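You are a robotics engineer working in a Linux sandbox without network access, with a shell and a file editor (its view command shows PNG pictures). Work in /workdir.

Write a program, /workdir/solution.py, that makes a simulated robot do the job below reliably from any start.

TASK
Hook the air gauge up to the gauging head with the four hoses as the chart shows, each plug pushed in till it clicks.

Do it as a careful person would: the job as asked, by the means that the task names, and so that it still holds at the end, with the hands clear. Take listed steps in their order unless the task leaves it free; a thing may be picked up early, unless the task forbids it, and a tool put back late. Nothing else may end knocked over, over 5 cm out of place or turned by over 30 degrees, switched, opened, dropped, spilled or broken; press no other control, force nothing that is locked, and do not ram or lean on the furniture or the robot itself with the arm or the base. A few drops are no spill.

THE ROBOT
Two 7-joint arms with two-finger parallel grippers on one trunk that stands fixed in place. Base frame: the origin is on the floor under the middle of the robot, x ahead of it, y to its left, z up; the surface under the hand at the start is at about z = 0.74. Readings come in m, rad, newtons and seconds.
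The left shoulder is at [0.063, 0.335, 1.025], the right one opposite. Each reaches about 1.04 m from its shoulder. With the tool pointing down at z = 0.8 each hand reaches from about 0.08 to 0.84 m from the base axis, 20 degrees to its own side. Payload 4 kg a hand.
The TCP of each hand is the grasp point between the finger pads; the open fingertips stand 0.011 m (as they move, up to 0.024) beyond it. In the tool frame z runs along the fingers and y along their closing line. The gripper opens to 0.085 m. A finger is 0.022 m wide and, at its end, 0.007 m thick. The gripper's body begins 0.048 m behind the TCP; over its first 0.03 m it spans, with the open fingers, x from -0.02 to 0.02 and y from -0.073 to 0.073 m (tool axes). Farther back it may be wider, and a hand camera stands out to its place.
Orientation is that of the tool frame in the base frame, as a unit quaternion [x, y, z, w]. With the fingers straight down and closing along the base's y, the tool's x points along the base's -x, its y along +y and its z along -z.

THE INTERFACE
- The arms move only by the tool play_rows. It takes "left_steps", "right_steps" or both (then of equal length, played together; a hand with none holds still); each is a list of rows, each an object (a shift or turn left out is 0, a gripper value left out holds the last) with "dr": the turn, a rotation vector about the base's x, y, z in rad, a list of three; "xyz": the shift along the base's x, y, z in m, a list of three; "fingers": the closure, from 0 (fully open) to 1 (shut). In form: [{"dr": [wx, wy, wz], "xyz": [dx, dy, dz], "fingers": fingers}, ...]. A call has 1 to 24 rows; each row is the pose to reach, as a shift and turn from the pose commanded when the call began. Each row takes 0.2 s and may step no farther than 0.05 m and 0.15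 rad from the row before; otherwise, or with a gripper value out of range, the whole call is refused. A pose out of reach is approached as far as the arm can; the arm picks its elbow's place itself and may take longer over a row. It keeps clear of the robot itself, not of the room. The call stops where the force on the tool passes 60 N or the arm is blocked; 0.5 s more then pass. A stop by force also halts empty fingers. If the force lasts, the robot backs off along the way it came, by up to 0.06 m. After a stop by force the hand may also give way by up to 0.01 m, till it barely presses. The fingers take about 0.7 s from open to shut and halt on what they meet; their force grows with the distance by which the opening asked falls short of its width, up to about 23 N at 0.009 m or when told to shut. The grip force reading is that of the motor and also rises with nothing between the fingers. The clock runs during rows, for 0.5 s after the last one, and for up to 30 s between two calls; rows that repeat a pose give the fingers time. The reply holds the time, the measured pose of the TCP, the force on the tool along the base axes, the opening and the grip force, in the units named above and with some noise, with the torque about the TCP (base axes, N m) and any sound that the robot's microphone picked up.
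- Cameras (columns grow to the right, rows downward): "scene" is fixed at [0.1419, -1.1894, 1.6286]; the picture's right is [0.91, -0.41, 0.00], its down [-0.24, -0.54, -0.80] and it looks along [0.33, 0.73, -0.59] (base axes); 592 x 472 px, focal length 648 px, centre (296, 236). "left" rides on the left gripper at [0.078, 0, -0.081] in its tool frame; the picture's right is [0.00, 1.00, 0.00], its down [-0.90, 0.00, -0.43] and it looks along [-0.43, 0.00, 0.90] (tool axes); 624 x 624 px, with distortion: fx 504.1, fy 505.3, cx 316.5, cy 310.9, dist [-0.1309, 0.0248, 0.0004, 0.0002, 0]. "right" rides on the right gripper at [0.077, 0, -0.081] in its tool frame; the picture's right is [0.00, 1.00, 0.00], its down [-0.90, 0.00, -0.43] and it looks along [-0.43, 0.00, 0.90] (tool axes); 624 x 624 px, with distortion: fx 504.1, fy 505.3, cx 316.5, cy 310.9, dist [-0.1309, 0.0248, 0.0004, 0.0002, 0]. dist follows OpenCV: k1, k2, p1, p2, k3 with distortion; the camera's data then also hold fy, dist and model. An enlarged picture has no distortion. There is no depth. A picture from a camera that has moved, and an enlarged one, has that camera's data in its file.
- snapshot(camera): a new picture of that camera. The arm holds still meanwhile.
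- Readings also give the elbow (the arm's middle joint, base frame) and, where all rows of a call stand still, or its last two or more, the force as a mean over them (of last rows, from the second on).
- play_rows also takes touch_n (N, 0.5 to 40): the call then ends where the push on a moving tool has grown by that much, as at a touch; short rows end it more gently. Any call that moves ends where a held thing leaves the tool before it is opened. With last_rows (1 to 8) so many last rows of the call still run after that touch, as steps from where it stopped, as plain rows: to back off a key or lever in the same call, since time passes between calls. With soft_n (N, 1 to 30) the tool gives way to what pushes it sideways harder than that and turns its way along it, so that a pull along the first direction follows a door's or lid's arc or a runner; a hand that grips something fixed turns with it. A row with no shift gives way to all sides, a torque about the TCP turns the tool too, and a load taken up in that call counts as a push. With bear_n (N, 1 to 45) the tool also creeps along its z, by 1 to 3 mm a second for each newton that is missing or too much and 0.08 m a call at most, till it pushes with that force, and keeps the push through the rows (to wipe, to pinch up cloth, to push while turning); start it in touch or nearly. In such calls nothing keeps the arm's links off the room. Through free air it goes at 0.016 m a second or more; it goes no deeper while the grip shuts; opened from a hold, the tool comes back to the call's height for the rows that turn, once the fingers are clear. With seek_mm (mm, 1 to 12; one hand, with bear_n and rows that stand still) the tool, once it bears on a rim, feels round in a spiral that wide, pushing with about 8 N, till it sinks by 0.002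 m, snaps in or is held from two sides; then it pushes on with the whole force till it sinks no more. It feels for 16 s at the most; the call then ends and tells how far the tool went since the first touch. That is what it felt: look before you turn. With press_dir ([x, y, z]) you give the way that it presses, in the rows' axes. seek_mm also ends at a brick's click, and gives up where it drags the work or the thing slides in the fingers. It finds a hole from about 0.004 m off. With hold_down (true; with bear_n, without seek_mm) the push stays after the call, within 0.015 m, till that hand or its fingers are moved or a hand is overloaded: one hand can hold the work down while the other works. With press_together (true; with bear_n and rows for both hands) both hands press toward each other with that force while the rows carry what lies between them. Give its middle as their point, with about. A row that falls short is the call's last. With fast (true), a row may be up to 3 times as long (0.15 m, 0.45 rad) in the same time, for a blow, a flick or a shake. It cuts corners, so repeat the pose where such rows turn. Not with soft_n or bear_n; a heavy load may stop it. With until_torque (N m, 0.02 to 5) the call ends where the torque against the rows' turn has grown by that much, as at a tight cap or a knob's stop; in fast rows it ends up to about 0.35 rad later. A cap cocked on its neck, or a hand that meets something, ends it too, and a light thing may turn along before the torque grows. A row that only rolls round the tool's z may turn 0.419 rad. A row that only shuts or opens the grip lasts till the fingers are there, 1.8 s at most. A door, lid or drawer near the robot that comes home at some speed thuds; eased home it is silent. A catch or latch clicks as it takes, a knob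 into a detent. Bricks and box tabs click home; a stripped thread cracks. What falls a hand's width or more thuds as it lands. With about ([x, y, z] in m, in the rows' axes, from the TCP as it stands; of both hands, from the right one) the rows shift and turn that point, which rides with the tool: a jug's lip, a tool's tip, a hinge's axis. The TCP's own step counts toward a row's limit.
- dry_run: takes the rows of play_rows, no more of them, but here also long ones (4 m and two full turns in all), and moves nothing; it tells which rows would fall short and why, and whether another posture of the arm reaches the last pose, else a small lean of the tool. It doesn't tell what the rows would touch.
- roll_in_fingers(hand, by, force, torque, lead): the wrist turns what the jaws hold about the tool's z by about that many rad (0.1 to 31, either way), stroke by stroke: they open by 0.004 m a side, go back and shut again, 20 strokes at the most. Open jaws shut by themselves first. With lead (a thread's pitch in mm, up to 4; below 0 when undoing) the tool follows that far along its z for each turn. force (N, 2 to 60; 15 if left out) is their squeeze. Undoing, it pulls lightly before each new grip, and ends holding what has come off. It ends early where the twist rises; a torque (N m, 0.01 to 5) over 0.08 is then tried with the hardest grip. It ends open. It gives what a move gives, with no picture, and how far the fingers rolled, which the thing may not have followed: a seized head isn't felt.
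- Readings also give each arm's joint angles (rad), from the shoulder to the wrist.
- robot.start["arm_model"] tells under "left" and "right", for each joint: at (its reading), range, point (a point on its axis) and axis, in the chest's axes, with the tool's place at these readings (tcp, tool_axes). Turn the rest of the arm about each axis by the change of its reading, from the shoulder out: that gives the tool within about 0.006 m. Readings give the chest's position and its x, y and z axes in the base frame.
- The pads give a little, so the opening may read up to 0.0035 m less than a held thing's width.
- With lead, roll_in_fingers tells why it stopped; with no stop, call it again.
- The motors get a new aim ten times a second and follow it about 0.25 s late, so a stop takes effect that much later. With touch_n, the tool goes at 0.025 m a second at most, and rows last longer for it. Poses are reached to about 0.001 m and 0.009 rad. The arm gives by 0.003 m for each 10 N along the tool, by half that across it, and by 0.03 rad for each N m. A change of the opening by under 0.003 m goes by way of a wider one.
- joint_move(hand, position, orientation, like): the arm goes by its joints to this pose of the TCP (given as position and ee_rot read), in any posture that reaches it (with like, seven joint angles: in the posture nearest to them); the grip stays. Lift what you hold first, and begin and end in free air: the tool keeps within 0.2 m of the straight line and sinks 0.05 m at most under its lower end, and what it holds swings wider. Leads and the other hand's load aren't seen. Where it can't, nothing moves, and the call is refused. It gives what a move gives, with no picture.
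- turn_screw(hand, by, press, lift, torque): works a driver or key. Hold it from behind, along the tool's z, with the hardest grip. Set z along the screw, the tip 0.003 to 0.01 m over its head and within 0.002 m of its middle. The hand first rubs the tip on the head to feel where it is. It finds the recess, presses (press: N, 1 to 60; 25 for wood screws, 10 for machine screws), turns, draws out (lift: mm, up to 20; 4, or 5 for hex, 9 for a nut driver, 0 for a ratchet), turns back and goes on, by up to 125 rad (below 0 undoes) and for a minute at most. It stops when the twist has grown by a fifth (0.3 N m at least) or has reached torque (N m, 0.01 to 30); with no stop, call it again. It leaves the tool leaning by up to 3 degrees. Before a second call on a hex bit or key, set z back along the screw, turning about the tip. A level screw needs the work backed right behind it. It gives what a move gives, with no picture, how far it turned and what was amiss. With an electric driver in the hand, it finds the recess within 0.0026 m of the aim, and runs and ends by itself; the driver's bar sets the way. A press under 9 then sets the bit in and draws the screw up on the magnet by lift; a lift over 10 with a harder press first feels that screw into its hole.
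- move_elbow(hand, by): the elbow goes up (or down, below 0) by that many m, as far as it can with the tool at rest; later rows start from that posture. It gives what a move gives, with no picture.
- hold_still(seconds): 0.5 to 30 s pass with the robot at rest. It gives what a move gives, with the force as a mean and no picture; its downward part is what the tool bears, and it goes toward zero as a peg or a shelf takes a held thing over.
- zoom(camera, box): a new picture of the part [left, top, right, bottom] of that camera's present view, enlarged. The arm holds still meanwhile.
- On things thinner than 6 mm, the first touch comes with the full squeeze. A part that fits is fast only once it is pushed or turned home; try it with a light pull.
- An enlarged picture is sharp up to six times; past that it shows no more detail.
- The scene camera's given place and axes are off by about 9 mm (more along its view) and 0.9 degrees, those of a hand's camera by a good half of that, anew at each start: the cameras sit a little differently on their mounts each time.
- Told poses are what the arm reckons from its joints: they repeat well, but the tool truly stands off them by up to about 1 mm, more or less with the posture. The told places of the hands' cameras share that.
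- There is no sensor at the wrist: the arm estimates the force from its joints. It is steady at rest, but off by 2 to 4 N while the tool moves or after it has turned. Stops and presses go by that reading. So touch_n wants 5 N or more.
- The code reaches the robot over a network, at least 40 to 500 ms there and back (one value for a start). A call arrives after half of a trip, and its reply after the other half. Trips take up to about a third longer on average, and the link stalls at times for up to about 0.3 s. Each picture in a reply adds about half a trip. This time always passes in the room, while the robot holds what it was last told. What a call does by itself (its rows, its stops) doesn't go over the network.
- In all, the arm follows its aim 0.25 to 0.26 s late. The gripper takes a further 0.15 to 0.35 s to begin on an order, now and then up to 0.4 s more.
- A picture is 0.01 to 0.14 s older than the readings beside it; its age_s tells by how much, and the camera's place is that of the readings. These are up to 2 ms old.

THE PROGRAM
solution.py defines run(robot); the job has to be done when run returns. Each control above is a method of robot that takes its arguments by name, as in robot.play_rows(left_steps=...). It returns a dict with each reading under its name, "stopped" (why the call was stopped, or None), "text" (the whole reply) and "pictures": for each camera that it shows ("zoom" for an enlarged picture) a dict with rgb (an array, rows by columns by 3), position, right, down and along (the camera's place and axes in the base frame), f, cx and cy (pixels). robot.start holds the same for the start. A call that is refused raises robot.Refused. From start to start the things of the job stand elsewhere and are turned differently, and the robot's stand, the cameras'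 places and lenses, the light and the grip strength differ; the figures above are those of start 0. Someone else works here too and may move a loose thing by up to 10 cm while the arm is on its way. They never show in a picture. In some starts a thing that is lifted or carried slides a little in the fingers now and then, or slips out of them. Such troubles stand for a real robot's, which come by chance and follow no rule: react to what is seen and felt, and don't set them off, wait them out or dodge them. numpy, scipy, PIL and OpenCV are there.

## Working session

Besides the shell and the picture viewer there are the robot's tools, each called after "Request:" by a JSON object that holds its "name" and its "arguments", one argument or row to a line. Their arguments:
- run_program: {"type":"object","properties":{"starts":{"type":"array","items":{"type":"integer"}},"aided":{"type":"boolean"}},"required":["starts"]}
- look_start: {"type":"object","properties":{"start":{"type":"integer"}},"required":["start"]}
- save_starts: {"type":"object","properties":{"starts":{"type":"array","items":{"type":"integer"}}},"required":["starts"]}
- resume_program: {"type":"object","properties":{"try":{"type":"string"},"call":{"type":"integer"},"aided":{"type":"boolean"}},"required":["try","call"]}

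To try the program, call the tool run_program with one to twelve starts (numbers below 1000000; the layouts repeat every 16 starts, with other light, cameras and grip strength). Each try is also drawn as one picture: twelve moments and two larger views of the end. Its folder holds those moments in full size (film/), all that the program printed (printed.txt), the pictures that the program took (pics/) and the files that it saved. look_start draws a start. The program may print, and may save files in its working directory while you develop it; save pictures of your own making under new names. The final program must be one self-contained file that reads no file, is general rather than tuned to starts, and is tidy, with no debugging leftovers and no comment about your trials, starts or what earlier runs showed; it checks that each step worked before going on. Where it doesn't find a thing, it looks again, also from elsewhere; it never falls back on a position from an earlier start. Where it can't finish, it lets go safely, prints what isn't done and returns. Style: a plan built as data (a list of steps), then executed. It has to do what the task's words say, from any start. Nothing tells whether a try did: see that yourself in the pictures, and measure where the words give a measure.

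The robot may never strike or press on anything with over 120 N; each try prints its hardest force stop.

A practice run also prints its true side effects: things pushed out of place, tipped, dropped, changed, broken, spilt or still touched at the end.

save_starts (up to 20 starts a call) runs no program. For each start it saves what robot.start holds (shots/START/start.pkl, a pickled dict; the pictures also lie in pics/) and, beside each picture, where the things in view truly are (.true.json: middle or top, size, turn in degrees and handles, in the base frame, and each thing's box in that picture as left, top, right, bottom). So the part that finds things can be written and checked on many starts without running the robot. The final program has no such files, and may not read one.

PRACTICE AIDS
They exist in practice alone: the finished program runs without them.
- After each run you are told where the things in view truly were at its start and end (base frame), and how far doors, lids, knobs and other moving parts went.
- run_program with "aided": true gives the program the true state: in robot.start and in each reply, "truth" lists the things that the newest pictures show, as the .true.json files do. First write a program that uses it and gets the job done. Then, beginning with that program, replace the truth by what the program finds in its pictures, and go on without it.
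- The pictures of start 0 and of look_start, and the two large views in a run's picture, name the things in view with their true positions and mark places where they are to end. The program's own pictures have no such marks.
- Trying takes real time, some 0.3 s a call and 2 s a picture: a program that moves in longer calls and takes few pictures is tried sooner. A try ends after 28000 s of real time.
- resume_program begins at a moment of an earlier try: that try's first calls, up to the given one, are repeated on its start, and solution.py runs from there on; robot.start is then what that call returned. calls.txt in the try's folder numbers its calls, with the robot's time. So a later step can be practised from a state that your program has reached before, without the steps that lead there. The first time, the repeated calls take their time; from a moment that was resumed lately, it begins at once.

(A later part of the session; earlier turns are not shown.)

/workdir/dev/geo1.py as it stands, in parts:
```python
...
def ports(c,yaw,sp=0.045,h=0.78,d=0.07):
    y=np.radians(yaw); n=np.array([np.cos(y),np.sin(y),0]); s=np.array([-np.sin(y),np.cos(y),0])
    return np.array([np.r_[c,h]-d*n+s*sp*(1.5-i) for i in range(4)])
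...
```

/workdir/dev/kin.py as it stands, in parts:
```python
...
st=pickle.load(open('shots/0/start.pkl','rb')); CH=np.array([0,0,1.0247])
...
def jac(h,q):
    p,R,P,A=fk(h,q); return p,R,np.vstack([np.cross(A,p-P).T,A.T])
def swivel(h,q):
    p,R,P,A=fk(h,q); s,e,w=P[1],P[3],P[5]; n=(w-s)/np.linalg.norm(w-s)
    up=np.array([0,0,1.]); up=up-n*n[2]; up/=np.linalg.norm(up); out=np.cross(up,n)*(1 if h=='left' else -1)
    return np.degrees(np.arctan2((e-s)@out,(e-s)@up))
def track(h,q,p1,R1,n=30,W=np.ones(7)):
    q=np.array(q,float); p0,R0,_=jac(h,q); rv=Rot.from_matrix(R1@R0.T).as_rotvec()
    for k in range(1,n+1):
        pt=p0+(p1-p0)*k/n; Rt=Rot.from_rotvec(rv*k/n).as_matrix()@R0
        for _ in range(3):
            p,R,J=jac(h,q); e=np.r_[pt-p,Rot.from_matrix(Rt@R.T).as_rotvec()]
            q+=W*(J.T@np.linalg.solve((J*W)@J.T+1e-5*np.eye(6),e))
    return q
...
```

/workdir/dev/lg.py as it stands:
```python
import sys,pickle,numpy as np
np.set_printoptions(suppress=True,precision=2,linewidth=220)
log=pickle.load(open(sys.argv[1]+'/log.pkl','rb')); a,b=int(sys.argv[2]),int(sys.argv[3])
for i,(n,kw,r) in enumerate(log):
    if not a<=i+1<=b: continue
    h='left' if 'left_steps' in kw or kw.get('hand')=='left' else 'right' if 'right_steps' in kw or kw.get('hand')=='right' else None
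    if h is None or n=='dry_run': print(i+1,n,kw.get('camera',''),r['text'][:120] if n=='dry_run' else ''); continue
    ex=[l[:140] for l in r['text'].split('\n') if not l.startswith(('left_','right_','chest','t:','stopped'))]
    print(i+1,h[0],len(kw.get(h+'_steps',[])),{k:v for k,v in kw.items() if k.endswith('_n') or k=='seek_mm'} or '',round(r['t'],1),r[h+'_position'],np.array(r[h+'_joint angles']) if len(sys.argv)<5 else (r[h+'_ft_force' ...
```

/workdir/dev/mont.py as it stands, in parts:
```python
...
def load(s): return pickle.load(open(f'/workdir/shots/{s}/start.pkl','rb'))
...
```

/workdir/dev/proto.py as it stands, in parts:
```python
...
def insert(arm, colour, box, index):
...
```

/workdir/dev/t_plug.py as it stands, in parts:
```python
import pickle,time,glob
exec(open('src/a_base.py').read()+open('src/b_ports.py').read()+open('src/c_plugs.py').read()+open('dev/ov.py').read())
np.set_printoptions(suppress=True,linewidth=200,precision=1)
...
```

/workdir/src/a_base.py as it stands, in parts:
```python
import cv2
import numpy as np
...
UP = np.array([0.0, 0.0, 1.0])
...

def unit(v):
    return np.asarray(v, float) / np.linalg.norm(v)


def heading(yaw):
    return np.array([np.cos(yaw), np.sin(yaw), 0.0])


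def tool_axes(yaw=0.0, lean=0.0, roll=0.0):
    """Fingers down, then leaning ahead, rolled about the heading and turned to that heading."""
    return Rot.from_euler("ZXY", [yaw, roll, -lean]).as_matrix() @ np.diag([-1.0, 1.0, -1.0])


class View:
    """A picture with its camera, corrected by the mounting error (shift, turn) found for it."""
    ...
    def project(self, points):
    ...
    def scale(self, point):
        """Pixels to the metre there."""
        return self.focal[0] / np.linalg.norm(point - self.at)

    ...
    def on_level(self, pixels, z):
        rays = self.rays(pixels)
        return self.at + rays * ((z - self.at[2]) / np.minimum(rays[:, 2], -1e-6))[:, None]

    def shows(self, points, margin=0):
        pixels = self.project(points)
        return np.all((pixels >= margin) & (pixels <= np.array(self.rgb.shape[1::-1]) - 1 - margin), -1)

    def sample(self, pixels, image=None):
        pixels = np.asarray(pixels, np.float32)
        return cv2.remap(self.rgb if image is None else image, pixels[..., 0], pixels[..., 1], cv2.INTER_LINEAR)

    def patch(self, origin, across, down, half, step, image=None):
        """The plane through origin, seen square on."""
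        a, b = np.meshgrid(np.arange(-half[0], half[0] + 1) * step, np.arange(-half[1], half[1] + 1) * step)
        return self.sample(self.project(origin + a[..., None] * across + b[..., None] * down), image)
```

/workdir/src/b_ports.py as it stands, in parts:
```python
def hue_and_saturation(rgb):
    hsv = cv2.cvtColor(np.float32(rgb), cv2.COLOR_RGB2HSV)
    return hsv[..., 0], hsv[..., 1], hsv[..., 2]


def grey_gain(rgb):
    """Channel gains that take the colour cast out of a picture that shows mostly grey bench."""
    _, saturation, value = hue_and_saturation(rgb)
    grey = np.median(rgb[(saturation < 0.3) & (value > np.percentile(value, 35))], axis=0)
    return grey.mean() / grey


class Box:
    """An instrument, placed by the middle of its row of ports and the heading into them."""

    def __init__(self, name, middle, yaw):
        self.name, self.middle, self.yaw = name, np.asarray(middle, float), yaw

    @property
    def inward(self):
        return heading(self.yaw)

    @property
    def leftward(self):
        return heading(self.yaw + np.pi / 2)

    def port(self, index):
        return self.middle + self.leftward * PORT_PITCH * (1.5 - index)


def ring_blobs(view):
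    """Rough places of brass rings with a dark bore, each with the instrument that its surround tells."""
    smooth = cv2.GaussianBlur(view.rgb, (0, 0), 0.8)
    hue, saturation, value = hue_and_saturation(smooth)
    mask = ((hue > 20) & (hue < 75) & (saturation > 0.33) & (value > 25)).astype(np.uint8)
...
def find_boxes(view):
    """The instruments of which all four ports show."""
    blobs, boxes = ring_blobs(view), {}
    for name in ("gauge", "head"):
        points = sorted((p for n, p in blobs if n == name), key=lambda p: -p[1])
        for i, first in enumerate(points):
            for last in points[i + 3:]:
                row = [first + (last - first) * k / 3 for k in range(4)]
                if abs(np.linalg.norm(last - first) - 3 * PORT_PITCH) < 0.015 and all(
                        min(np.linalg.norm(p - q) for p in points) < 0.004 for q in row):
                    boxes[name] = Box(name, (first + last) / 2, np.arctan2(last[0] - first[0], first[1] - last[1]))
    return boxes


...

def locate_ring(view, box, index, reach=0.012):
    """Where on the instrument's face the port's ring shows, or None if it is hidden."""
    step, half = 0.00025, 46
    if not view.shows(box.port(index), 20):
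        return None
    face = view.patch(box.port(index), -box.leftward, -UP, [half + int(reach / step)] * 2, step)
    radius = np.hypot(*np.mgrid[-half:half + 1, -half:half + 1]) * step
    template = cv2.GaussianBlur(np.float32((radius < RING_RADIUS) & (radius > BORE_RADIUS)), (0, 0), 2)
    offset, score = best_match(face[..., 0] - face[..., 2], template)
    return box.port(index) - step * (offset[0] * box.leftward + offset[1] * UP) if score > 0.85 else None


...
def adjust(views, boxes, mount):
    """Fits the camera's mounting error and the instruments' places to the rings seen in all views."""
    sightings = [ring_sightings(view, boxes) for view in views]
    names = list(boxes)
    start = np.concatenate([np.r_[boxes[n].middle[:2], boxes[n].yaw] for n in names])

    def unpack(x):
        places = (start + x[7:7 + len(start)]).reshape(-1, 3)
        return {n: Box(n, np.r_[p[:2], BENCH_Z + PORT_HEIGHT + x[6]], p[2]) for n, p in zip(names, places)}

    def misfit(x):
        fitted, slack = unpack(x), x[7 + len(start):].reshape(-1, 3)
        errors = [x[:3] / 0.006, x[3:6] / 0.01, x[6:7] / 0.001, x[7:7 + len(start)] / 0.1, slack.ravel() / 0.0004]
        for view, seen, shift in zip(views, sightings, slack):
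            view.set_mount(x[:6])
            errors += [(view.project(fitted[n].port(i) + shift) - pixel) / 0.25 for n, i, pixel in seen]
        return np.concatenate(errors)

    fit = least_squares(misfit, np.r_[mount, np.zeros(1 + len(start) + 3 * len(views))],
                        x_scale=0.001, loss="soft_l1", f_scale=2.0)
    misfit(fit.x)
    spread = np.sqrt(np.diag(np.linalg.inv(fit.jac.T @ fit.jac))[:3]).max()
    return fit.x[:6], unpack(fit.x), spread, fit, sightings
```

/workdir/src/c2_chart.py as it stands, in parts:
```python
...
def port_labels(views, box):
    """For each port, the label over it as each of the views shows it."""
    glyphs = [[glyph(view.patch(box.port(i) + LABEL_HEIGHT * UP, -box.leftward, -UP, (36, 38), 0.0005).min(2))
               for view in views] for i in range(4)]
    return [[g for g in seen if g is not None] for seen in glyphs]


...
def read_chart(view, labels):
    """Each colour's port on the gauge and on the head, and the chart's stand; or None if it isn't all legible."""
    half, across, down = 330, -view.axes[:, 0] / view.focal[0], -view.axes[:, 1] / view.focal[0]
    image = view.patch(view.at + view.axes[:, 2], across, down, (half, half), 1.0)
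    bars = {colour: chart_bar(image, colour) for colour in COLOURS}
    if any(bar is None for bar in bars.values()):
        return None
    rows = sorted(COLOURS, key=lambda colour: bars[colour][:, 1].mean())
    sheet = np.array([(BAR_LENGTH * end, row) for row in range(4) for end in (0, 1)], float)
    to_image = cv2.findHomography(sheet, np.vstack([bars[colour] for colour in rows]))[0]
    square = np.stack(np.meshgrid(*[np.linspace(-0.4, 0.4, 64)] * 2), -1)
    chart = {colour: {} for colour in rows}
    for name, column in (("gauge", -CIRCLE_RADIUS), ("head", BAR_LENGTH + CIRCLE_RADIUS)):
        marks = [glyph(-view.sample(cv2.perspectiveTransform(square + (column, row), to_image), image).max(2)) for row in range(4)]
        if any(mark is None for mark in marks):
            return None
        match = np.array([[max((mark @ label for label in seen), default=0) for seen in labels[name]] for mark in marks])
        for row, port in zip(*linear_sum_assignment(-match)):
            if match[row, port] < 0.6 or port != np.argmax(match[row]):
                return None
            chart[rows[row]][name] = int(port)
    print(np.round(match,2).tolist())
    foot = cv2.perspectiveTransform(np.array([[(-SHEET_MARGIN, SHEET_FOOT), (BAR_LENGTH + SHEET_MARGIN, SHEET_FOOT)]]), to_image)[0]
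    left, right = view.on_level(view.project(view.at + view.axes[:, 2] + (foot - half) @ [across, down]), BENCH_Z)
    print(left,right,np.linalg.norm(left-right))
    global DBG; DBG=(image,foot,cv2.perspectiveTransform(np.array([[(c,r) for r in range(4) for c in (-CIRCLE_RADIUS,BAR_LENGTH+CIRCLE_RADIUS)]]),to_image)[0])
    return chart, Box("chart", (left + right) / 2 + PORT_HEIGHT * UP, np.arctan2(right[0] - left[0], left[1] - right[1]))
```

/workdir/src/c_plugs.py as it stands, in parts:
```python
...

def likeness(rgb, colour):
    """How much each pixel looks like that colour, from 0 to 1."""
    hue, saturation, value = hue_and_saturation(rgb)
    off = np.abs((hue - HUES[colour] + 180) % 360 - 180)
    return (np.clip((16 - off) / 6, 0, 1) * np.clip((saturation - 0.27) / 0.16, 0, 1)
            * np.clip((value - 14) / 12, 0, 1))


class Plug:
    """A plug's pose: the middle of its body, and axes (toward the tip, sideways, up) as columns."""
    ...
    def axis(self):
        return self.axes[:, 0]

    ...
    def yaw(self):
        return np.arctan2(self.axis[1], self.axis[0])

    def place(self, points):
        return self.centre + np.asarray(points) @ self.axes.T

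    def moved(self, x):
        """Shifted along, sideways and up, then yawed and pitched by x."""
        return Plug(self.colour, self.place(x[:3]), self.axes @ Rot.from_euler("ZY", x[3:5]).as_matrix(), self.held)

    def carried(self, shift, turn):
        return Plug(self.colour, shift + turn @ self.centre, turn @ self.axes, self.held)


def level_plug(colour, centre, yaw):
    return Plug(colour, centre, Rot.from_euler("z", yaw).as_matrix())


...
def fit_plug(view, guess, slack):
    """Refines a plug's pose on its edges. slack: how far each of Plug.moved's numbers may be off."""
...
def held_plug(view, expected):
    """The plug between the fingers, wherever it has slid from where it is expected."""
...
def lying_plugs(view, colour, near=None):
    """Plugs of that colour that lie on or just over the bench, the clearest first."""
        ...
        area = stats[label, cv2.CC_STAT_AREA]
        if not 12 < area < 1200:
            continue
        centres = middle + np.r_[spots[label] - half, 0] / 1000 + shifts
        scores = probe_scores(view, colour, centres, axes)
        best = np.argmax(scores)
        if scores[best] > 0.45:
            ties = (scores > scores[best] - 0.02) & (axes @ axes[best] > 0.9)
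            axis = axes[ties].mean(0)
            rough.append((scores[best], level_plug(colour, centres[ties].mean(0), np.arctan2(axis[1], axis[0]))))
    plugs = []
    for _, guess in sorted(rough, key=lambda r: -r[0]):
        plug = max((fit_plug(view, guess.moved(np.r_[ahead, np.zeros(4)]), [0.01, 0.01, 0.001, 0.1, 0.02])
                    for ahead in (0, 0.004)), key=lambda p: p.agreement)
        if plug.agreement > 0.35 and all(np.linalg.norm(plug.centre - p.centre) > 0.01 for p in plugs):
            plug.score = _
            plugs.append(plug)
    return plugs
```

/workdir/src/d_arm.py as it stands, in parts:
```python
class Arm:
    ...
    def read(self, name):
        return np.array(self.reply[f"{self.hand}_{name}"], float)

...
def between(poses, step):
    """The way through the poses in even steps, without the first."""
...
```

View /workdir/dev/a.png

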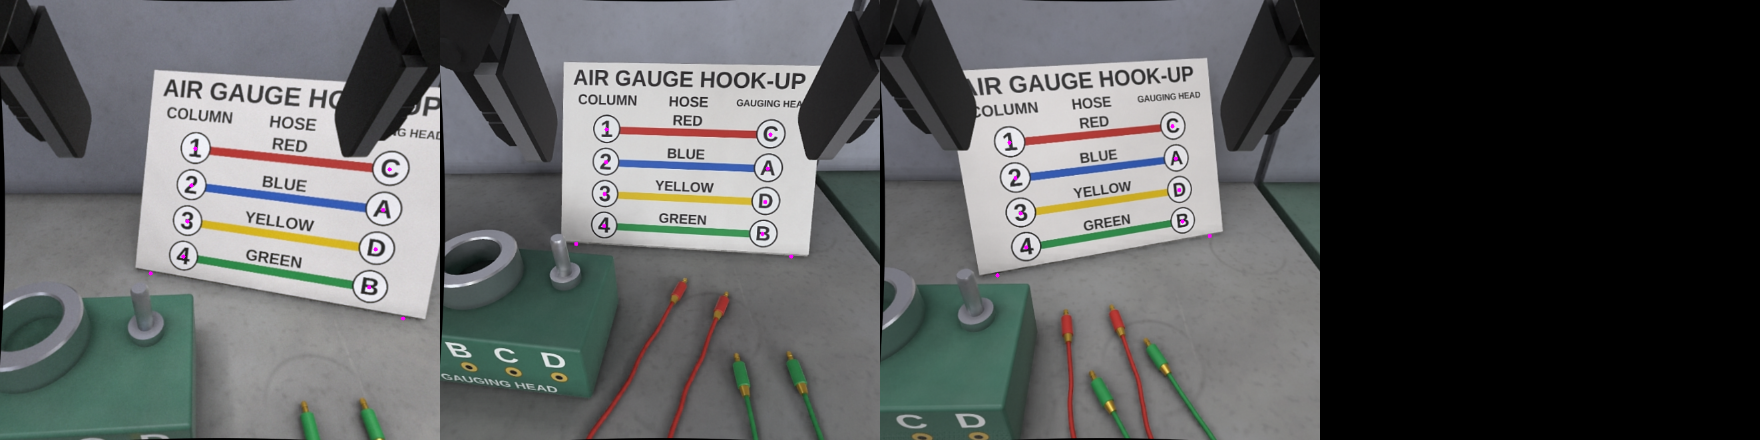

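View /workdir/dev/b.png

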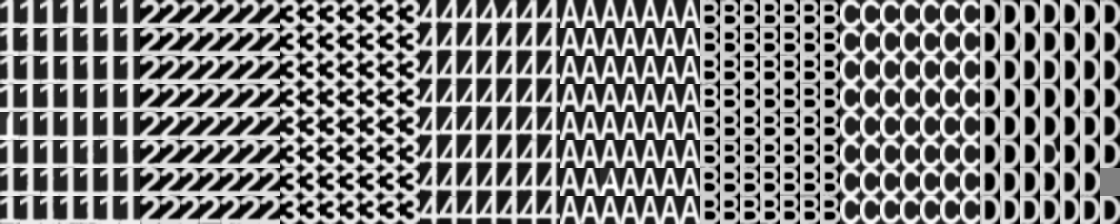

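```bash
cd /workdir && python dev/lg.py runs/008_start4 87 91 f | cut -c1-200; python - <<'E'
import pickle
log=pickle.load(open('/workdir/runs/008_start4/log.pkl','rb'))
print(log[87][1]['left_steps'][-1]); print([l for l in log[87][2]['text'].split('\n') if not l.startswith('right')]); print({k:v for k,v in log[87][2].items() if k not in('text','truth') and not k.startswith(('right','left','chest'))})
log=pickle.load(open('/workdir/runs/008_start7/log.pkl','rb'))
for i,(n,kw,r) in enumerate(log):
    if kw.get('touch_n')==24:
        h='left' if 'left_steps' in kw else 'right'; import numpy as np
        print(i+1,[np.round(np.array(log[j][2][h+'_position'])-log[i-1][2][h+'_position'],4).tolist()+log[j][2][h+'_ft_force'] for j in (i,i+2)],round(r['t']-log[i-1][2]['t'],1),(r['stopped'] or '')[:18])
E
```

```text
87 l 4  168.1 [0.5554, 0.1633, 0.7999] ([-1.1, 2.3, 1.1], [-0.4, 0.0, -0.07], 0.0141)  ["left joints allow a turn about the tool's z of: [4.363, -1.745]"]
88 l 12 {'touch_n': 24} 171.2 [0.5712, 0.1618, 0.7994] ([-15.8, 4.0, 4.8], [0.06, -0.02, 0.12], 0.0141)  ["left joints allow a turn about the tool's z of: [4.363, -1.92]", 'heard: snap']
89 l 1  172.0 [0.5711, 0.1618, 0.7994] ([-13.3, 3.6, 3.9], [0.04, -0.08, 0.12], 0.0141)  ["left joints allow a turn about the tool's z of: [4.363, -1.92]"]
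90 l 1  173.7 [0.5711, 0.1618, 0.7994] ([-0.3, -2.0, -0.3], [0.33, -0.16, 0.17], 0.0304)  ["left joints allow a turn about the tool's z of: [4.363, -1.745]"]
91 l 11  176.6 [0.4252, 0.1992, 1.0505] ([1.4, -0.2, -0.9], [0.09, 0.21, 0.04], 0.0304)  ["left joints allow a turn about the tool's z of: [4.712, -2.443]"]
{'xyz': [0.023827397085624938, -0.002873177356856381, 0.0]}
['t: 171.2', 'left_position: [0.5712, 0.1618, 0.7994]', 'left_ee_rot: [0.059, 0.986, -0.008, 0.156]', 'left_ft_force: [-15.8, 4.0, 4.8]', 'left_wrist_torque: [0.06, -0.02, 0.12]', 'left_opening: 0.0141', 'left_grip_force: 29.3', 'left_joint angles: [2.883, -0.902, 2.218, 1.874, -1.798, -0.759, -1.307]', 'left_elbow: [0.38, 0.398, 1.29]', "left joints allow a turn about the tool's z of: [4.363, -1.92]", 'chest position: [-0.0003, -0.0, 1.0249]', 'chest axes: [[1.0, 0.0, 0.0004], [0.0, 1.0, -0.0001], [-0.0004, 0.0001, 1.0]]', 'heard: snap']
{'stopped': None, 't': 171.2, 'heard': 'snap', 'pictures': {}}
51 [[0.0159, 0.0015, -0.0009, -14.1, 2.1, 3.2], [0.0159, 0.0016, -0.0009, 0.0, 1.1, -0.1]] 3.3 
68 [[0.0102, -0.0008, 0.0011, -21.1, 3.6, 6.6], [0.0101, -0.0003, 0.0022, -1.5, -3.0, 0.0]] 3.1 
86 [[0.0171, 0.0017, -0.0008, -13.9, 0.1, 4.7], [0.017, 0.0017, -0.0008, -0.3, -1.0, 1.3]] 3.3 
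103 [[0.0017, -0.0009, 0.0003, -1.4, -1.1, -0.4], [-0.001, -0.0024, 0.0001, -1.4, -3.3, -1.2]] 2.4 stopped in row 8 (
144 [[0.0132, 0.0021, -0.001, -21.8, -4.5, 6.2], [0.0131, 0.0017, -0.0017, -1.0, 1.1, -0.1]] 3.1 
161 [[0.0164, 0.0014, 0.0007, -13.4, -7.2, 6.4], [0.0164, 0.0013, 0.0006, 0.3, -0.2, 0.3]] 3.1 
```

```bash
cd /workdir && cat > dev/t_sw.py <<'E'
import sys; sys.path.insert(0,'dev')
from kin import *
exec(open('src/a_base.py').read()+open('src/d_arm.py').read())
np.set_printoptions(suppress=True,precision=2,linewidth=200)
h='left'; LIM=np.array(st['arm_model'][h]['range']); S=np.array([0.063,0.335,1.025])
def set_sw(q,target):
    p0,R0,_=jac(h,q); q=q.copy()
    for _ in range(40):
        d=target-swivel(h,q)
        if abs(d)<1: break
        n=np.linalg.svd(jac(h,q)[2])[2][-1]; g=(swivel(h,q+n*1e-3)-swivel(h,q))/1e-3
        q=track(h,q+n*np.clip(d/g,-.15,.15),p0,R0,1)
    return q
def d(p,a): return np.linalg.norm(p-0.3095*a[:,2]-S)
rng=np.random.default_rng(1)
for target,chunk in ((50,6),(65,6),(80,6),(65,10)):
    res=[];rng=np.random.default_rng(1)
    for k in range(25):
        q=set_sw(np.array([-1.74,0.69,-1.75,1.78,-2.43,-1.17,-0.11]),target); p,a,_=jac(h,q)
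        yaw=rng.uniform(-0.9,1.7); pl=np.array([rng.uniform(.36,.8),rng.uniform(.1,.56),.767]); A=tool_axes(yaw,.26)
        port=np.array([rng.uniform(.45,.6),rng.uniform(-.25,.2),.8]); roll=[r for r in(0,-.15,-.3,-.45,-.6) if d(port,tool_axes(0,.26,r))<.70][0]; B=tool_axes(0,.26,roll)
        way=between([(p,a),(np.array([.42,.3,1.03]),tool_axes(0,.1)),(pl+.1*UP,A),(pl,A),(pl+.1*UP,A),(np.array([.42,pl[1],.87]),tool_axes(yaw/2,0)),(port+[-.03,0,.07],B),(port,B)],0.04)
        if not all(.265<d(*w)<.72 for w in way): continue
        Q=[];sw=[];n=0
        for i,w in enumerate(way):
            if i%chunk==0 and abs(swivel(h,q)-target)>15: q=set_sw(q,target); n+=1
            q=track(h,q,*w,2); Q.append(q); sw.append(swivel(h,q))
        Q=np.array(Q); res.append(np.r_[np.minimum(Q-LIM[:,0],LIM[:,1]-Q).min(0),np.abs(Q[:,[1,5]]).min(0),min(sw),-max(sw),-n])
    print(target,chunk,len(res),np.min(res,0))
E
python dev/t_sw.py
```

```text
50 6 24 [  1.34   0.89   1.36   0.12   0.34   0.58   0.11   0.36   0.63  27.89 -77.59  -4.  ]
65 6 24 [  1.4    0.73   1.22   0.12   0.5    0.44   0.04   0.5    0.92  40.06 -90.86  -3.  ]
80 6 24 [   1.49    0.58    1.08    0.12    0.65    0.28   -0.06    0.66    1.19   53.95 -102.05   -3.  ]
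65 10 24 [  1.4    0.77   1.22   0.12   0.46   0.44  -0.02   0.38   0.88  28.14 -83.66  -3.  ]
```

```bash
cd /workdir && cat > dev/t_sw2.py <<'E'
exec(open('dev/t_sw.py').read().split("rng=np")[0])
for x in (0.33,0.45,0.6,0.8):
    out=[]
    for y in (0.58,0.335,0.1,-0.15):
        q=set_sw(np.array([-1.74,0.69,-1.75,1.78,-2.43,-1.17,-0.11]),60); p,a,_=jac(h,q); pl=np.array([x,y,.8])
        if not .265<d(pl,tool_axes(0,0))<.72: out.append(None); continue
        for i,w in enumerate(between([(p,a),(np.array([.5,y,.9]),tool_axes(0,0)),(pl,tool_axes(0,0))],0.04)):
            q=track(h,q,*w,2)
            if i%4==0: q=set_sw(q,60)
        lim=[]
        for sg in (1,-1):
            qq=q.copy()
            for yaw in np.arange(0,3.3,0.15)*sg:
                A=tool_axes(yaw,.26)
                qq=set_sw(track(h,qq,pl,A,3),60)
                m=np.minimum(qq-LIM[:,0],LIM[:,1]-qq)
                if np.delete(m,3).min()<0.2: break
            lim.append((round(yaw,1),int(np.argmin(np.where(np.arange(7)==3,9,m)))+1))
        out.append(lim)
    print(x,str(out).replace('np.float64',''))
E
python dev/t_sw2.py
```

```text
0.33 [[((2.2), 7), ((-3.2), 7)], [((1.0), 7), ((-3.2), 6)], [((0.8), 7), ((-3.2), 5)], [((1.0), 7), ((-3.2), 6)]]
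0.45 [[((2.4), 7), ((-3.2), 7)], [((1.6), 7), ((-3.2), 6)], [((1.3), 7), ((-3.2), 6)], [((1.6), 7), ((-3.2), 6)]]
0.6 [[((2.8), 7), ((-2.8), 7)], [((2.1), 7), ((-3.2), 7)], [((2.0), 7), ((-3.2), 6)], None]
0.8 [None, None, None, None]
```

```bash
cd /workdir && python - <<'E'
s=open('src/a_base.py').read()
a=s.index('import cv2'); b=s.index('def unit')
s='''"""Hooks the air gauge up to the gauging head with four hoses, as the chart shows.

Each hand camera is first calibrated on the instruments' ports and the chart is read. Then, plug by plug:
find it, take it from the bench, measure it in the fingers against its port and push it in till it clicks.
"""
from collections import namedtuple
from itertools import product

import cv2
import numpy as np
from scipy.optimize import least_squares, linear_sum_assignment
from scipy.spatial.transform import Rotation as Rot

UP = np.array([0.0, 0.0, 1.0])
BENCH_Z = 0.74

# The instruments and the chart.
PORT_NAMES = {"gauge": "1234", "head": "ABCD"}
PORT_HEIGHT, PORT_PITCH, RING_RADIUS, BORE_RADIUS, LABEL_HEIGHT = 0.040, 0.050, 0.009, 0.004, 0.030
BAR_LENGTH, CIRCLE_RADIUS, SHEET_FOOT = 4.2, 0.42, 3.6  # on the chart, in row spacings
SOLIDS = {  # blocks, by two corners (inward from the front, leftward, up from the bench)
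    "gauge": [((0, -0.105, 0), (0.14, 0.105, 0.09)), ((0.075, -0.095, 0), (0.135, 0.095, 0.32))],
    "head": [((0, -0.105, 0), (0.14, 0.105, 0.09)), ((0.03, -0.075, 0), (0.125, 0.095, 0.155))],
    "chart": [((0, -0.215, 0), (0.25, 0.215, 0.09)), ((0.03, -0.215, 0), (0.25, 0.215, 0.29))],
}

# The hoses and their plugs.
COLOURS = ("red", "yellow", "green", "blue")
HUES = {"red": 2.0, "yellow": 48.0, "green": 138.0, "blue": 222.0, "brass": 45.0}
HOSE_LENGTH, HOSE_RADIUS, PLUG_RADIUS, SHOULDER, TIP = 0.54, 0.00275, 0.007, 0.014, 0.027
PLUG_PARTS = (  # solids of revolution: (material, [(place along the axis from the body's middle, radius), ...])
    ("hose", [(-0.036, HOSE_RADIUS), (-0.024, HOSE_RADIUS)]),
    ("brass", [(-0.024, 0.004), (-SHOULDER, 0.0055)]),
    ("body", [(-SHOULDER, 0.006), (-0.013, PLUG_RADIUS), (0.013, PLUG_RADIUS), (SHOULDER, 0.006)]),
    ("brass", [(SHOULDER, 0.0032), (0.025, 0.0032), (TIP, 0.0017)]),
)
PROBES = {  # points (mm along, sideways, toward the camera) for the rough search, by what should show there
    "body": [(s, t, 4) for s in (-11, -4, 4, 11) for t in (-5, 0, 5)] + [(12, 0, 7), (-12, 0, 7)],
    "brass": [(-17, -3, 4), (-17, 3, 4), (-17, 0, 5), (-21, 0, 4), (23, 0, 3), (25, 0, 2)],
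    "hose": [(-29, 0, 2), (-34, 0, 2)],
    "beside": [(s, t, 0) for s, aside in ((-28, 5.5), (-21, 7), (-8, 9.5), (0, 9.5), (8, 9.5), (19, 6), (23, 6))
               for t in (-aside, aside)],
    "ahead": [(33, 0, 0), (35, -3, 0), (35, 3, 0), (40, 0, 0)],
}
EDGE_INSET = 0.4  # pixels by which blur draws a coloured edge inward

# The robot.
SIDE = {"left": 1.0, "right": -1.0}
FULL_OPENING, FINGERTIP, PAD_HALF, WRIST = 0.085, 0.0235, 0.011, 0.31
CAMERA_AT = np.array([0.078, 0.0, -0.081])
POSTURE = [-1.3, 0.75, -1.5, 1.7, -2.3, -1.1, -0.3]  # elbow out and wrist flipped: no joint near its end
ELBOW_OUT = 1.0  # rad from straight up, about the line from shoulder to wrist

# The way of working.
LEAN = 0.26  # of the hand on a plug, so that the finger links clear the instrument's face
HELD_AT = np.array([-0.003, 0.0, 0.020])  # a held plug's middle in the tool frame
CARRY_Z, HOVER, STANDOFF = 0.87, 0.078, 0.028
PLUG_OPENINGS, HOSE_OPENING = (0.028, 0.020), 0.016
LOOKOUTS = [(0.38, 0.40, 0.0), (0.60, 0.44, 0.0), (0.38, 0.12, 0.0), (0.38, -0.14, 0.0),  # x, outward y, outward yaw
            (0.42, 0.56, 0.3), (0.50, 0.54, -0.6), (0.36, 0.24, -0.6), (0.70, 0.46, -0.3)]


'''+s[b:]
s=s.replace('''        pixels = np.asarray(pixels, np.float32)
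        return cv2.remap(self.rgb if image is None else image, pixels[..., 0], pixels[..., 1], cv2.INTER_LINEAR)''','''        grid = np.float32(pixels).reshape(-1, *np.shape(pixels)[-2:])
        seen = cv2.remap(self.rgb if image is None else image, grid, None, cv2.INTER_LINEAR)
        return seen.reshape(*np.shape(pixels)[:-1], 3)''')
s=s.replace('''def tool_axes''','''def yaw_of(direction):
    return np.arctan2(direction[1], direction[0])


def at_height(point, z):
    return np.r_[point[:2], z]


def tool_axes''')
s=s.replace("def patch(self, origin, across, down, half, step, image=None):","def patch(self, origin, across, down, half, step):").replace("* down), image)","* down))")
open('src/a_base.py','w').write(s)

s=open('src/b_ports.py').read()
s=s.replace('''    hsv = cv2.cvtColor(np.float32(rgb), cv2.COLOR_RGB2HSV)
''','''    hsv = cv2.cvtColor(np.float32(rgb).reshape(1, -1, 3), cv2.COLOR_RGB2HSV).reshape(rgb.shape)
''')
s=s.replace('''    """An instrument, placed by the middle of its row of ports and the heading into them."""''','''    """An instrument (or the chart), placed by the middle of its row of ports and the heading into them."""''')
s=s.replace('''(1.5 - index)
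''','''(1.5 - index)

    def distance(self, points):
        """How far the nearest of the points is from it."""
        local = (points - at_height(self.middle, BENCH_Z)) @ np.array([self.inward, self.leftward, UP]).T
        return min(np.linalg.norm(local - np.clip(local, low, high), axis=-1).min() for low, high in SOLIDS[self.name])
''')
s=s.replace("np.arctan2(last[0] - first[0], first[1] - last[1])","yaw_of(first - last) - np.pi / 2")
s=s.replace('''def locate_ring(view, box, index, reach=0.012):
    """Where on the instrument's face the port's ring shows, or None if it is hidden."""
    step, half = 0.00025, 46
''','''def locate_ring(view, box, index, size=0.0115, reach=0.012):
    """Where on the instrument's face the port shows, judged out to that size; or None if it is hidden."""
    step = 0.00025
    half = int(size / step)
''')
s=s.replace("return fit.x[:6], unpack(fit.x), spread, fit, sightings","return fit.x[:6], unpack(fit.x), spread")
open('src/b_ports.py','w').write(s)

s=open('src/c_plugs.py').read()
s='\n\n'+s[s.index('def likeness'):]
s=s.replace("return np.arctan2(self.axis[1], self.axis[0])","return yaw_of(self.axis)")
s=s.replace('''            axis = axes[ties].mean(0)
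            rough.append((scores[best], level_plug(colour, centres[ties].mean(0), np.arctan2(axis[1], axis[0]))))''','''            rough.append((scores[best], level_plug(colour, centres[ties].mean(0), yaw_of(axes[ties].mean(0)))))''')
s=s.replace("            plug.score = _\n","")
s+='''

def plug_in_port(view, colour, box, index):
    """The plug of that colour that sits in the port and how far it stands out from home; or (None, None)."""
    home = level_plug(colour, box.port(index) - SHOULDER * box.inward, box.yaw)
    plug = max((fit_plug(view, home.moved(np.r_[-out, np.zeros(4)]), [0.005, 0.001, 0.0005, 0.02, 0.02])
                for out in (0, 0.003, 0.006, 0.009)), key=lambda p: p.agreement)
    along, aside, up = home.axes.T @ (plug.centre - home.centre)
    return (plug, -along) if plug.agreement > 0.45 and np.hypot(aside, up) < 0.004 else (None, None)


def colour_at(views, points, colour):
    return np.max([likeness(view.sample(view.project(points)), colour) for view in views], 0)


def clutter_at(views, points):
    """Whether any hose or plug shows at each of the points."""
    return np.max([colour_at(views, points, colour) for colour in COLOURS], 0) > 0.5


def follow_hose(views, plug, count=28):
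    """Points on the hose, a centimetre apart, from the plug's end on."""
    points, yaw = [at_height(plug.place([-0.026, 0, 0]), BENCH_Z + HOSE_RADIUS)], plug.yaw + np.pi
    turns = np.radians(np.arange(-36, 37, 2))
    while len(points) < count:
        ways = np.array([heading(yaw + turn) for turn in turns])
        feelers = points[-1] + ways[:, None, None] * np.arange(0.006, 0.021, 0.002)[:, None, None] \\
            + np.cross(UP, ways)[:, None, None] * np.array([[-0.0018], [0], [0.0018]])
        scores = colour_at(views, feelers, plug.colour).mean((1, 2)) + 0.4 * clutter_at(views, feelers).mean((1, 2))
        best = np.argmax(scores - 0.3 * turns ** 2)
        if scores[best] < 0.3:
            break
        yaw += turns[best]
        points.append(points[-1] + 0.01 * heading(yaw))
    return np.array(points)


def lying_over(views, plug):
    """The colours of the hoses that cross over this plug's half of its own hose."""
    hose = follow_hose(views, plug)
    points = np.linspace(hose[:-1], hose[1:], 8).reshape(-1, 3) if len(hose) > 1 else hose
    hidden = colour_at(views, points, plug.colour) < 0.3
    return {c for c in COLOURS if c != plug.colour and np.sum(hidden & (colour_at(views, points, c) > 0.7)) >= 2}


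def finger_room(view, centre, yaw, radius, opening):
    """Whether fingers with that opening can come down round a thing of that radius and shut on it alone."""
    aside = np.arange(radius + 0.0022, opening / 2 + 0.0085, 0.001)
    along, aside = np.meshgrid(np.arange(-0.014, 0.0181, 0.002), np.r_[-aside, aside])
    points = at_height(centre, BENCH_Z + HOSE_RADIUS) + along[..., None] * heading(yaw) + aside[..., None] * heading(yaw + np.pi / 2)
    return view.shows(points).all() and clutter_at([view], points).sum() < 8
'''
open('src/c_plugs.py','w').write(s)

s=open('src/c2_chart.py').read()
a=s.index("    print(np.round(match,2)")
s=s[:a]+'''    foot = cv2.perspectiveTransform(np.array([[(0, SHEET_FOOT), (BAR_LENGTH, SHEET_FOOT)]]), to_image)[0]
    left, right = view.on_level(view.project(view.at + view.axes[:, 2] + (foot - half) @ [across, down]), BENCH_Z)
    return chart, Box("chart", (left + right) / 2, yaw_of(left - right) - np.pi / 2)
'''
s=s.replace("match[row, port] < 0.6 or","match[row, port] < 0.8 or")
open('src/c2_chart.py','w').write(s)
E
cat > src/d_arm.py <<'E'


def between(poses, step):
    """The way through the poses in even steps, without the first. A pose is (TCP position, tool axes)."""
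    way = []
    for (p0, a0), (p1, a1) in zip(poses, poses[1:]):
        turn = Rot.from_matrix(a1 @ a0.T).as_rotvec()
        count = int(np.ceil(max(np.linalg.norm(p1 - p0) / step, np.linalg.norm(turn) / 0.12)))
        way += [(p0 + (p1 - p0) * (k + 1) / count, Rot.from_rotvec(turn * (k + 1) / count).as_matrix() @ a0)
                for k in range(count)]
    return way


def raised(pose, by):
    return pose[0] + by * UP, pose[1]


def tool_yaw(axes):
    return yaw_of(axes[:, 1] * [1, 1, 0] @ np.array([[0, -1, 0], [1, 0, 0], [0, 0, 1]]))


def aimed_at(target, axes, distance):
    """The pose with those axes in which the hand camera has the target in the middle of its picture."""
    return target - axes @ (CAMERA_AT + distance * unit([-0.43, 0, 0.9])), axes


def on_bench(point, yaw, lean):
    """The pose in which the fingertips touch the bench round that point."""
    axes = tool_axes(yaw, lean)
    return at_height(point - axes @ HELD_AT, BENCH_Z + FINGERTIP * np.cos(lean) + PAD_HALF * np.sin(lean)), axes


def at_port(box, port, held, out, roll):
    """The pose that holds the plug in line with the port, so far out from home."""
    axes = tool_axes(box.yaw, LEAN, roll)
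    axes = Rot.align_vectors([box.inward], [axes @ held.axis])[0].as_matrix() @ axes
    return port - (SHOULDER + out) * box.inward - axes @ held.centre, axes


def hand_shape(opening):
    """Points on the outside of the fingers, the camera and the wrist, in the tool frame."""
    z = np.arange(0.024, -0.075, -0.007)
    half_x = np.where(z > -0.013, PAD_HALF, 0.02)
    half_y = np.interp(-z, [-0.024, 0.028, 0.05, 0.07], [opening / 2 + 0.007, opening / 2 + 0.032] + [max(0.067, opening / 2 + 0.032)] * 2)
    fingers = [np.c_[x * half_x, y * half_y, z] for x in (-1, 1) for y in np.linspace(-1, 1, 9)]
    wrist = [0.05 * heading(turn) - back * UP for turn in np.arange(0, 6.28, 0.4) for back in np.arange(0.075, 0.37, 0.03)]
    camera = [CAMERA_AT + corner for corner in product((-0.03, 0.03), (-0.03, 0, 0.03), (-0.08, -0.03, 0.03))]
    return np.vstack(fingers + wrist + camera + [(-0.056, y, -0.1) for y in (-0.02, 0.02)])


class Arm:
    """One arm with its hand camera, and the instruments where that camera found them."""

    def __init__(self, robot, hand):
        self.robot, self.hand, self.side, self.reply = robot, hand, SIDE[hand], robot.start
        self.shoulder = np.array([0.063, 0.335 * self.side, 1.025])
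        self.rest = np.array([0.42, 0.55 * self.side, 1.05]), tool_axes(0, 0.35)
        self.mount, self.gain, self.boxes = np.zeros(6), None, {}

    def read(self, name):
        return np.array(self.reply[f"{self.hand}_{name}"], float)

    @property
    def pose(self):
        return self.read("position"), Rot.from_quat(self.read("ee_rot")).as_matrix()

    def is_at(self, pose):
        position, axes = self.pose
        return np.linalg.norm(position - pose[0]) < 0.006 and Rot.from_matrix(axes @ pose[1].T).magnitude() < 0.04

    def holds(self, radius):
        return -0.0038 < self.read("opening") - 2 * radius < 0.002 and self.read("grip_force") > 8

    def look(self):
        picture = self.robot.snapshot(camera=self.hand)["pictures"][self.hand]
        if self.gain is None:
            self.gain = grey_gain(picture["rgb"])
        return View(picture, self.mount, self.gain)

    def look_at_fingertips(self):
        return View(self.robot.zoom(camera=self.hand, box=[187, 300, 447, 560])["pictures"]["zoom"], self.mount, self.gain)

    def stretch(self, pose):
        return np.linalg.norm(pose[0] - WRIST * pose[1][:, 2] - self.shoulder)

    def reaches(self, pose):
        return 0.262 < self.stretch(pose) < 0.722 and -2.7 < self.side * tool_yaw(pose[1]) < 1.6

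    def clearance(self, pose, shape, trailing=False):
        """How far the hand, and with trailing the hose that hangs from it, is from the instruments and the chart."""
        points = pose[0] + shape @ pose[1].T
        if trailing:
            points = np.vstack([points, at_height(pose[0], BENCH_Z)])
        return min((box.distance(points) for box in self.boxes.values()), default=1.0)

    def fits(self, pose, opening, margin=0.004):
        return self.reaches(pose) and self.clearance(pose, hand_shape(opening)) > margin

    def play(self, rows, **options):
        self.reply = self.robot.play_rows(**{f"{self.hand}_steps": rows}, **options)

    def open_to(self, width):
        self.play([{"fingers": float(np.clip(1 - width / FULL_OPENING, 0, 1))}])

    def shift(self, direction, distances, **options):
        """Goes along a line, by these distances from the pose last commanded."""
        self.play([{"xyz": (direction * distance).tolist()} for distance in distances], **options)

    def follow(self, way):
        position, axes = self.pose
        self.play([{"xyz": (p - position).tolist(), "dr": Rot.from_matrix(a @ axes.T).as_rotvec().tolist()} for p, a in way])
        return not self.reply["stopped"] and self.is_at(way[-1])

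    def go(self, *poses, step=0.02):
        """Goes straight through the poses and comes to rest. Tells whether it got there."""
        way = between([self.pose, *poses], step) + [poses[-1]] * 2
        return all(self.follow(way[first:first + 24]) for first in range(0, len(way), 24))

    def keep_elbow_out(self):
        position, axes = self.pose
        line = unit(position - WRIST * axes[:, 2] - self.shoulder)
        top = unit(UP - line * line[2])
        up, out = np.array([top, self.side * np.cross(top, line)]) @ (self.read("elbow") - self.shoulder)
        if out > 0 and abs(np.arctan2(out, up) - ELBOW_OUT) > 0.25:
            self.reply = self.robot.move_elbow(hand=self.hand, by=float(top[2] * (np.hypot(up, out) * np.cos(ELBOW_OUT) - up)))

    def route(self, goal, trailing):
        """The shortest way to the goal that is in reach and clear: up, along (maybe before the instruments), down."""
        start, shape = self.pose, hand_shape(self.read("opening"))
        first, last = (raised(pose, max(0, CARRY_Z - pose[0][2])) for pose in (start, goal))
        margin = min(0.025, *(self.clearance(pose, shape, trailing) - 0.002 for pose in (start, goal)))
        lane = min((box.port(i)[0] for box in self.boxes.values() for i in (0, 3)), default=0.5) - 0.09
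        leaving = [[]] + [[(np.array([lane, first[0][1] + out * self.side, first[0][2]]), tool_axes(tool_yaw(first[1]) / 2))] for out in (0, 0.1)]
        arriving = [[]] + [[(np.array([lane, last[0][1] + out * self.side, last[0][2]]), tool_axes(tool_yaw(last[1]) / 2))] for out in (0, 0.1)]
        ways = [between([start, first, *a, *b, last, goal], 0.04) for a, b in product(leaving, arriving)]
        for way in sorted(ways, key=len):
            if all(self.reaches(pose) or not self.reaches(start) for pose in way) and \
                    all(self.clearance(pose, shape, trailing) > margin for pose in way):
                return way
        return None

    def travel(self, goal, trailing=False):
        """Goes to the goal round what stands on the bench. Tells whether it got there."""
        way = self.route(goal, trailing) if self.reaches(goal) else None
        if way is None:
            return False
        for first in range(0, len(way), 6):
            if self.pose[0][2] > CARRY_Z - 0.04:
                self.keep_elbow_out()
            if not self.follow(way[first:first + 6] + ([goal] * 2 if first + 6 >= len(way) else [])):
                return False
        return True

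    def come_down(self, pose):
        """From over the pose, feels its way down. Tells whether it touched the bench and nothing higher."""
        for _ in range(2):
            depth = self.pose[0][2] - pose[0][2]
            fast = np.linspace(0, depth - 0.012, 15)[1:] if depth > 0.016 else []
            self.shift(-UP, np.r_[fast, np.linspace(max(depth - 0.010, 0.002), depth + 0.006, 9)], touch_n=8)
            if self.pose[0][2] < pose[0][2] + 0.003:
                self.shift(UP, [0.001])
                return True
        return False

    def park(self):
        """Goes aside, where it is out of the other arm's way, and makes sure of its posture."""
        if not self.is_at(self.rest) and not self.travel(self.rest):
            position, axes = self.pose
            self.go((at_height(position, max(position[2], 1.1)), axes), self.rest, step=0.04)
        if np.abs(self.read("joint angles") - POSTURE).max() > 1.0:
            self.reply = self.robot.joint_move(hand=self.hand, position=self.rest[0].tolist(), like=POSTURE,
                                               orientation=Rot.from_matrix(self.rest[1]).as_quat().tolist())
E
cat > src/f_job.py <<'E'


Step = namedtuple("Step", "words action arguments")
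Link = namedtuple("Link", "colour box index")  # a plug of this colour belongs in this port


class Trouble(Exception):
    """A step could not be done."""


def describe(link):
    return f"{link.colour} hose into port {PORT_NAMES[link.box][link.index]} of the {link.box}"


def nominal_hold(colour):
    return Plug(colour, HELD_AT, tool_axes(0, LEAN).T, held=True)


def dragged(chain, by):
    """Where a limp chain of points comes to lie when its last point is drawn by that shift."""
    chain = np.array(chain)
    links = np.linalg.norm(np.diff(chain, axis=0), axis=1)
    for _ in range(12):
        chain[-1] += by / 12
        for k in reversed(range(len(links))):
            chain[k] = chain[k + 1] + links[k] * unit(chain[k] - chain[k + 1])
    return chain


class Job:
    def __init__(self, robot):
        self.arms = [Arm(robot, hand) for hand in SIDE]
        self.labels = {name: [[], [], [], []] for name in PORT_NAMES}
        self.chart = {}
        self.links, self.done = [], set()
        self.last_seen = {}

    def use(self, arm):
        """Clears the bench for this arm."""
        for other in self.arms:
            if other is not arm:
                other.park()
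        return arm

    def arms_for(self, point):
        return sorted(self.arms, key=lambda arm: -arm.side * point[1])

    # Getting to know the bench

    def get_ready(self, arm):
        position, axes = arm.pose
        arm.go((np.array([0.42, position[1], max(position[2], 1.1)]), axes), arm.rest, step=0.04)
        arm.park()
        if not arm.is_at(arm.rest):
            raise Trouble("the arm did not get to its place of rest")

    def survey(self, arm):
        """Finds both instruments, and calibrates the hand camera on their ports."""
        self.use(arm)
        views = []
        for x, y, lean in [(0.38, 0.12, 0.35), (0.38, -0.1, 0.35), (0.36, 0.2, 0.2), (0.36, -0.16, 0.2), (0.4, 0.0, 0.5),
                           (0.34, 0.04, 0.1), (0.42, 0.16, 0.55), (0.42, -0.12, 0.55)]:
            if len(arm.boxes) < 2 and arm.travel((np.array([x, y * arm.side, 0.98]), tool_axes(0, lean))):
                views.append(arm.look())
                arm.boxes = {**find_boxes(views[-1]), **arm.boxes}
        if len(arm.boxes) < 2:
            raise Trouble("the gauge and the head were not both found")
        gap = (arm.boxes["gauge"].port(3) + arm.boxes["head"].port(0)) / 2
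        near = min(arm.boxes.values(), key=lambda box: -arm.side * box.middle[1]).middle
        for distance in (0.26, 0.31):
            for target, yaw, lean, roll in [(gap, 0, 0, 0), (gap, 0.55, 0.3, 0), (gap, 0, 0.3, 0.35), (gap, 0, 0.65, 0),
                                            (gap, 0, 0.3, -0.35), (gap, -0.55, 0.3, 0), (near, 0, 0.25, 0)]:
                pose = aimed_at(target + 0.015 * UP, tool_axes(yaw, lean, roll), distance)
                if arm.fits(pose, FULL_OPENING, 0.03) and arm.travel(pose):
                    views.append(arm.look())
            for _ in range(2):
                arm.mount, arm.boxes, spread = adjust(views, arm.boxes, arm.mount)
            note('survey', len(views), arm.mount, spread, {n: (b.middle, round(b.yaw, 3)) for n, b in arm.boxes.items()})
            if spread < 0.0015:
                break
        else:
            raise Trouble("the hand camera could not be calibrated")
        for name, box in arm.boxes.items():
            self.labels[name] = [old + new for old, new in zip(self.labels[name], port_labels(views, box))]

    def study_chart(self):
        for arm in self.arms[::-1]:
            self.use(arm)
            for y, yaw, lean in [(0.3, 0, 0.75), (0.36, 0.15, 0.65), (0.2, 0.1, 0.8), (0.45, -0.2, 0.75), (0.3, 0.5, 0.75), (0.1, -0.3, 0.75)]:
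                if arm.travel((np.array([0.45, y * arm.side, 1.05]), tool_axes(yaw * arm.side, lean))):
                    reading = read_chart(arm.look(), self.labels)
                    note('chart', reading and (reading[0], reading[1].middle))
                    if reading:
                        self.chart = reading[0]
                        for each in self.arms:
                            each.boxes["chart"] = reading[1]
                        return
        raise Trouble("the chart could not be read")

    def look_out(self, arm, lookout):
        x, y, yaw = lookout
        pose = np.array([x, y * arm.side, 1.03]), tool_axes(yaw * arm.side, 0.1)
        return arm.look() if self.use(arm).fits(pose, arm.read("opening"), 0.02) and arm.travel(pose) else None

    def loose_plugs(self, arm, view, colour, least, near=None):
        """The plugs of that colour in the view, without those that are plugged in."""
        taken = [arm.boxes[link.box].port(link.index) - SHOULDER * arm.boxes[link.box].inward for link in self.done if link.colour == colour]
        return [plug for plug in lying_plugs(view, colour, near) if plug.agreement > least and all(
            np.linalg.norm(view.project(place) - view.project(plug.centre)) > 0.02 * view.scale(place) for place in taken)]

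    def order_hoses(self):
        """Hoses that lie on others come first, then those that lie before the ports; each with its nearer port first."""
        over = {colour: set() for colour in COLOURS}
        for arm in self.arms[::-1]:
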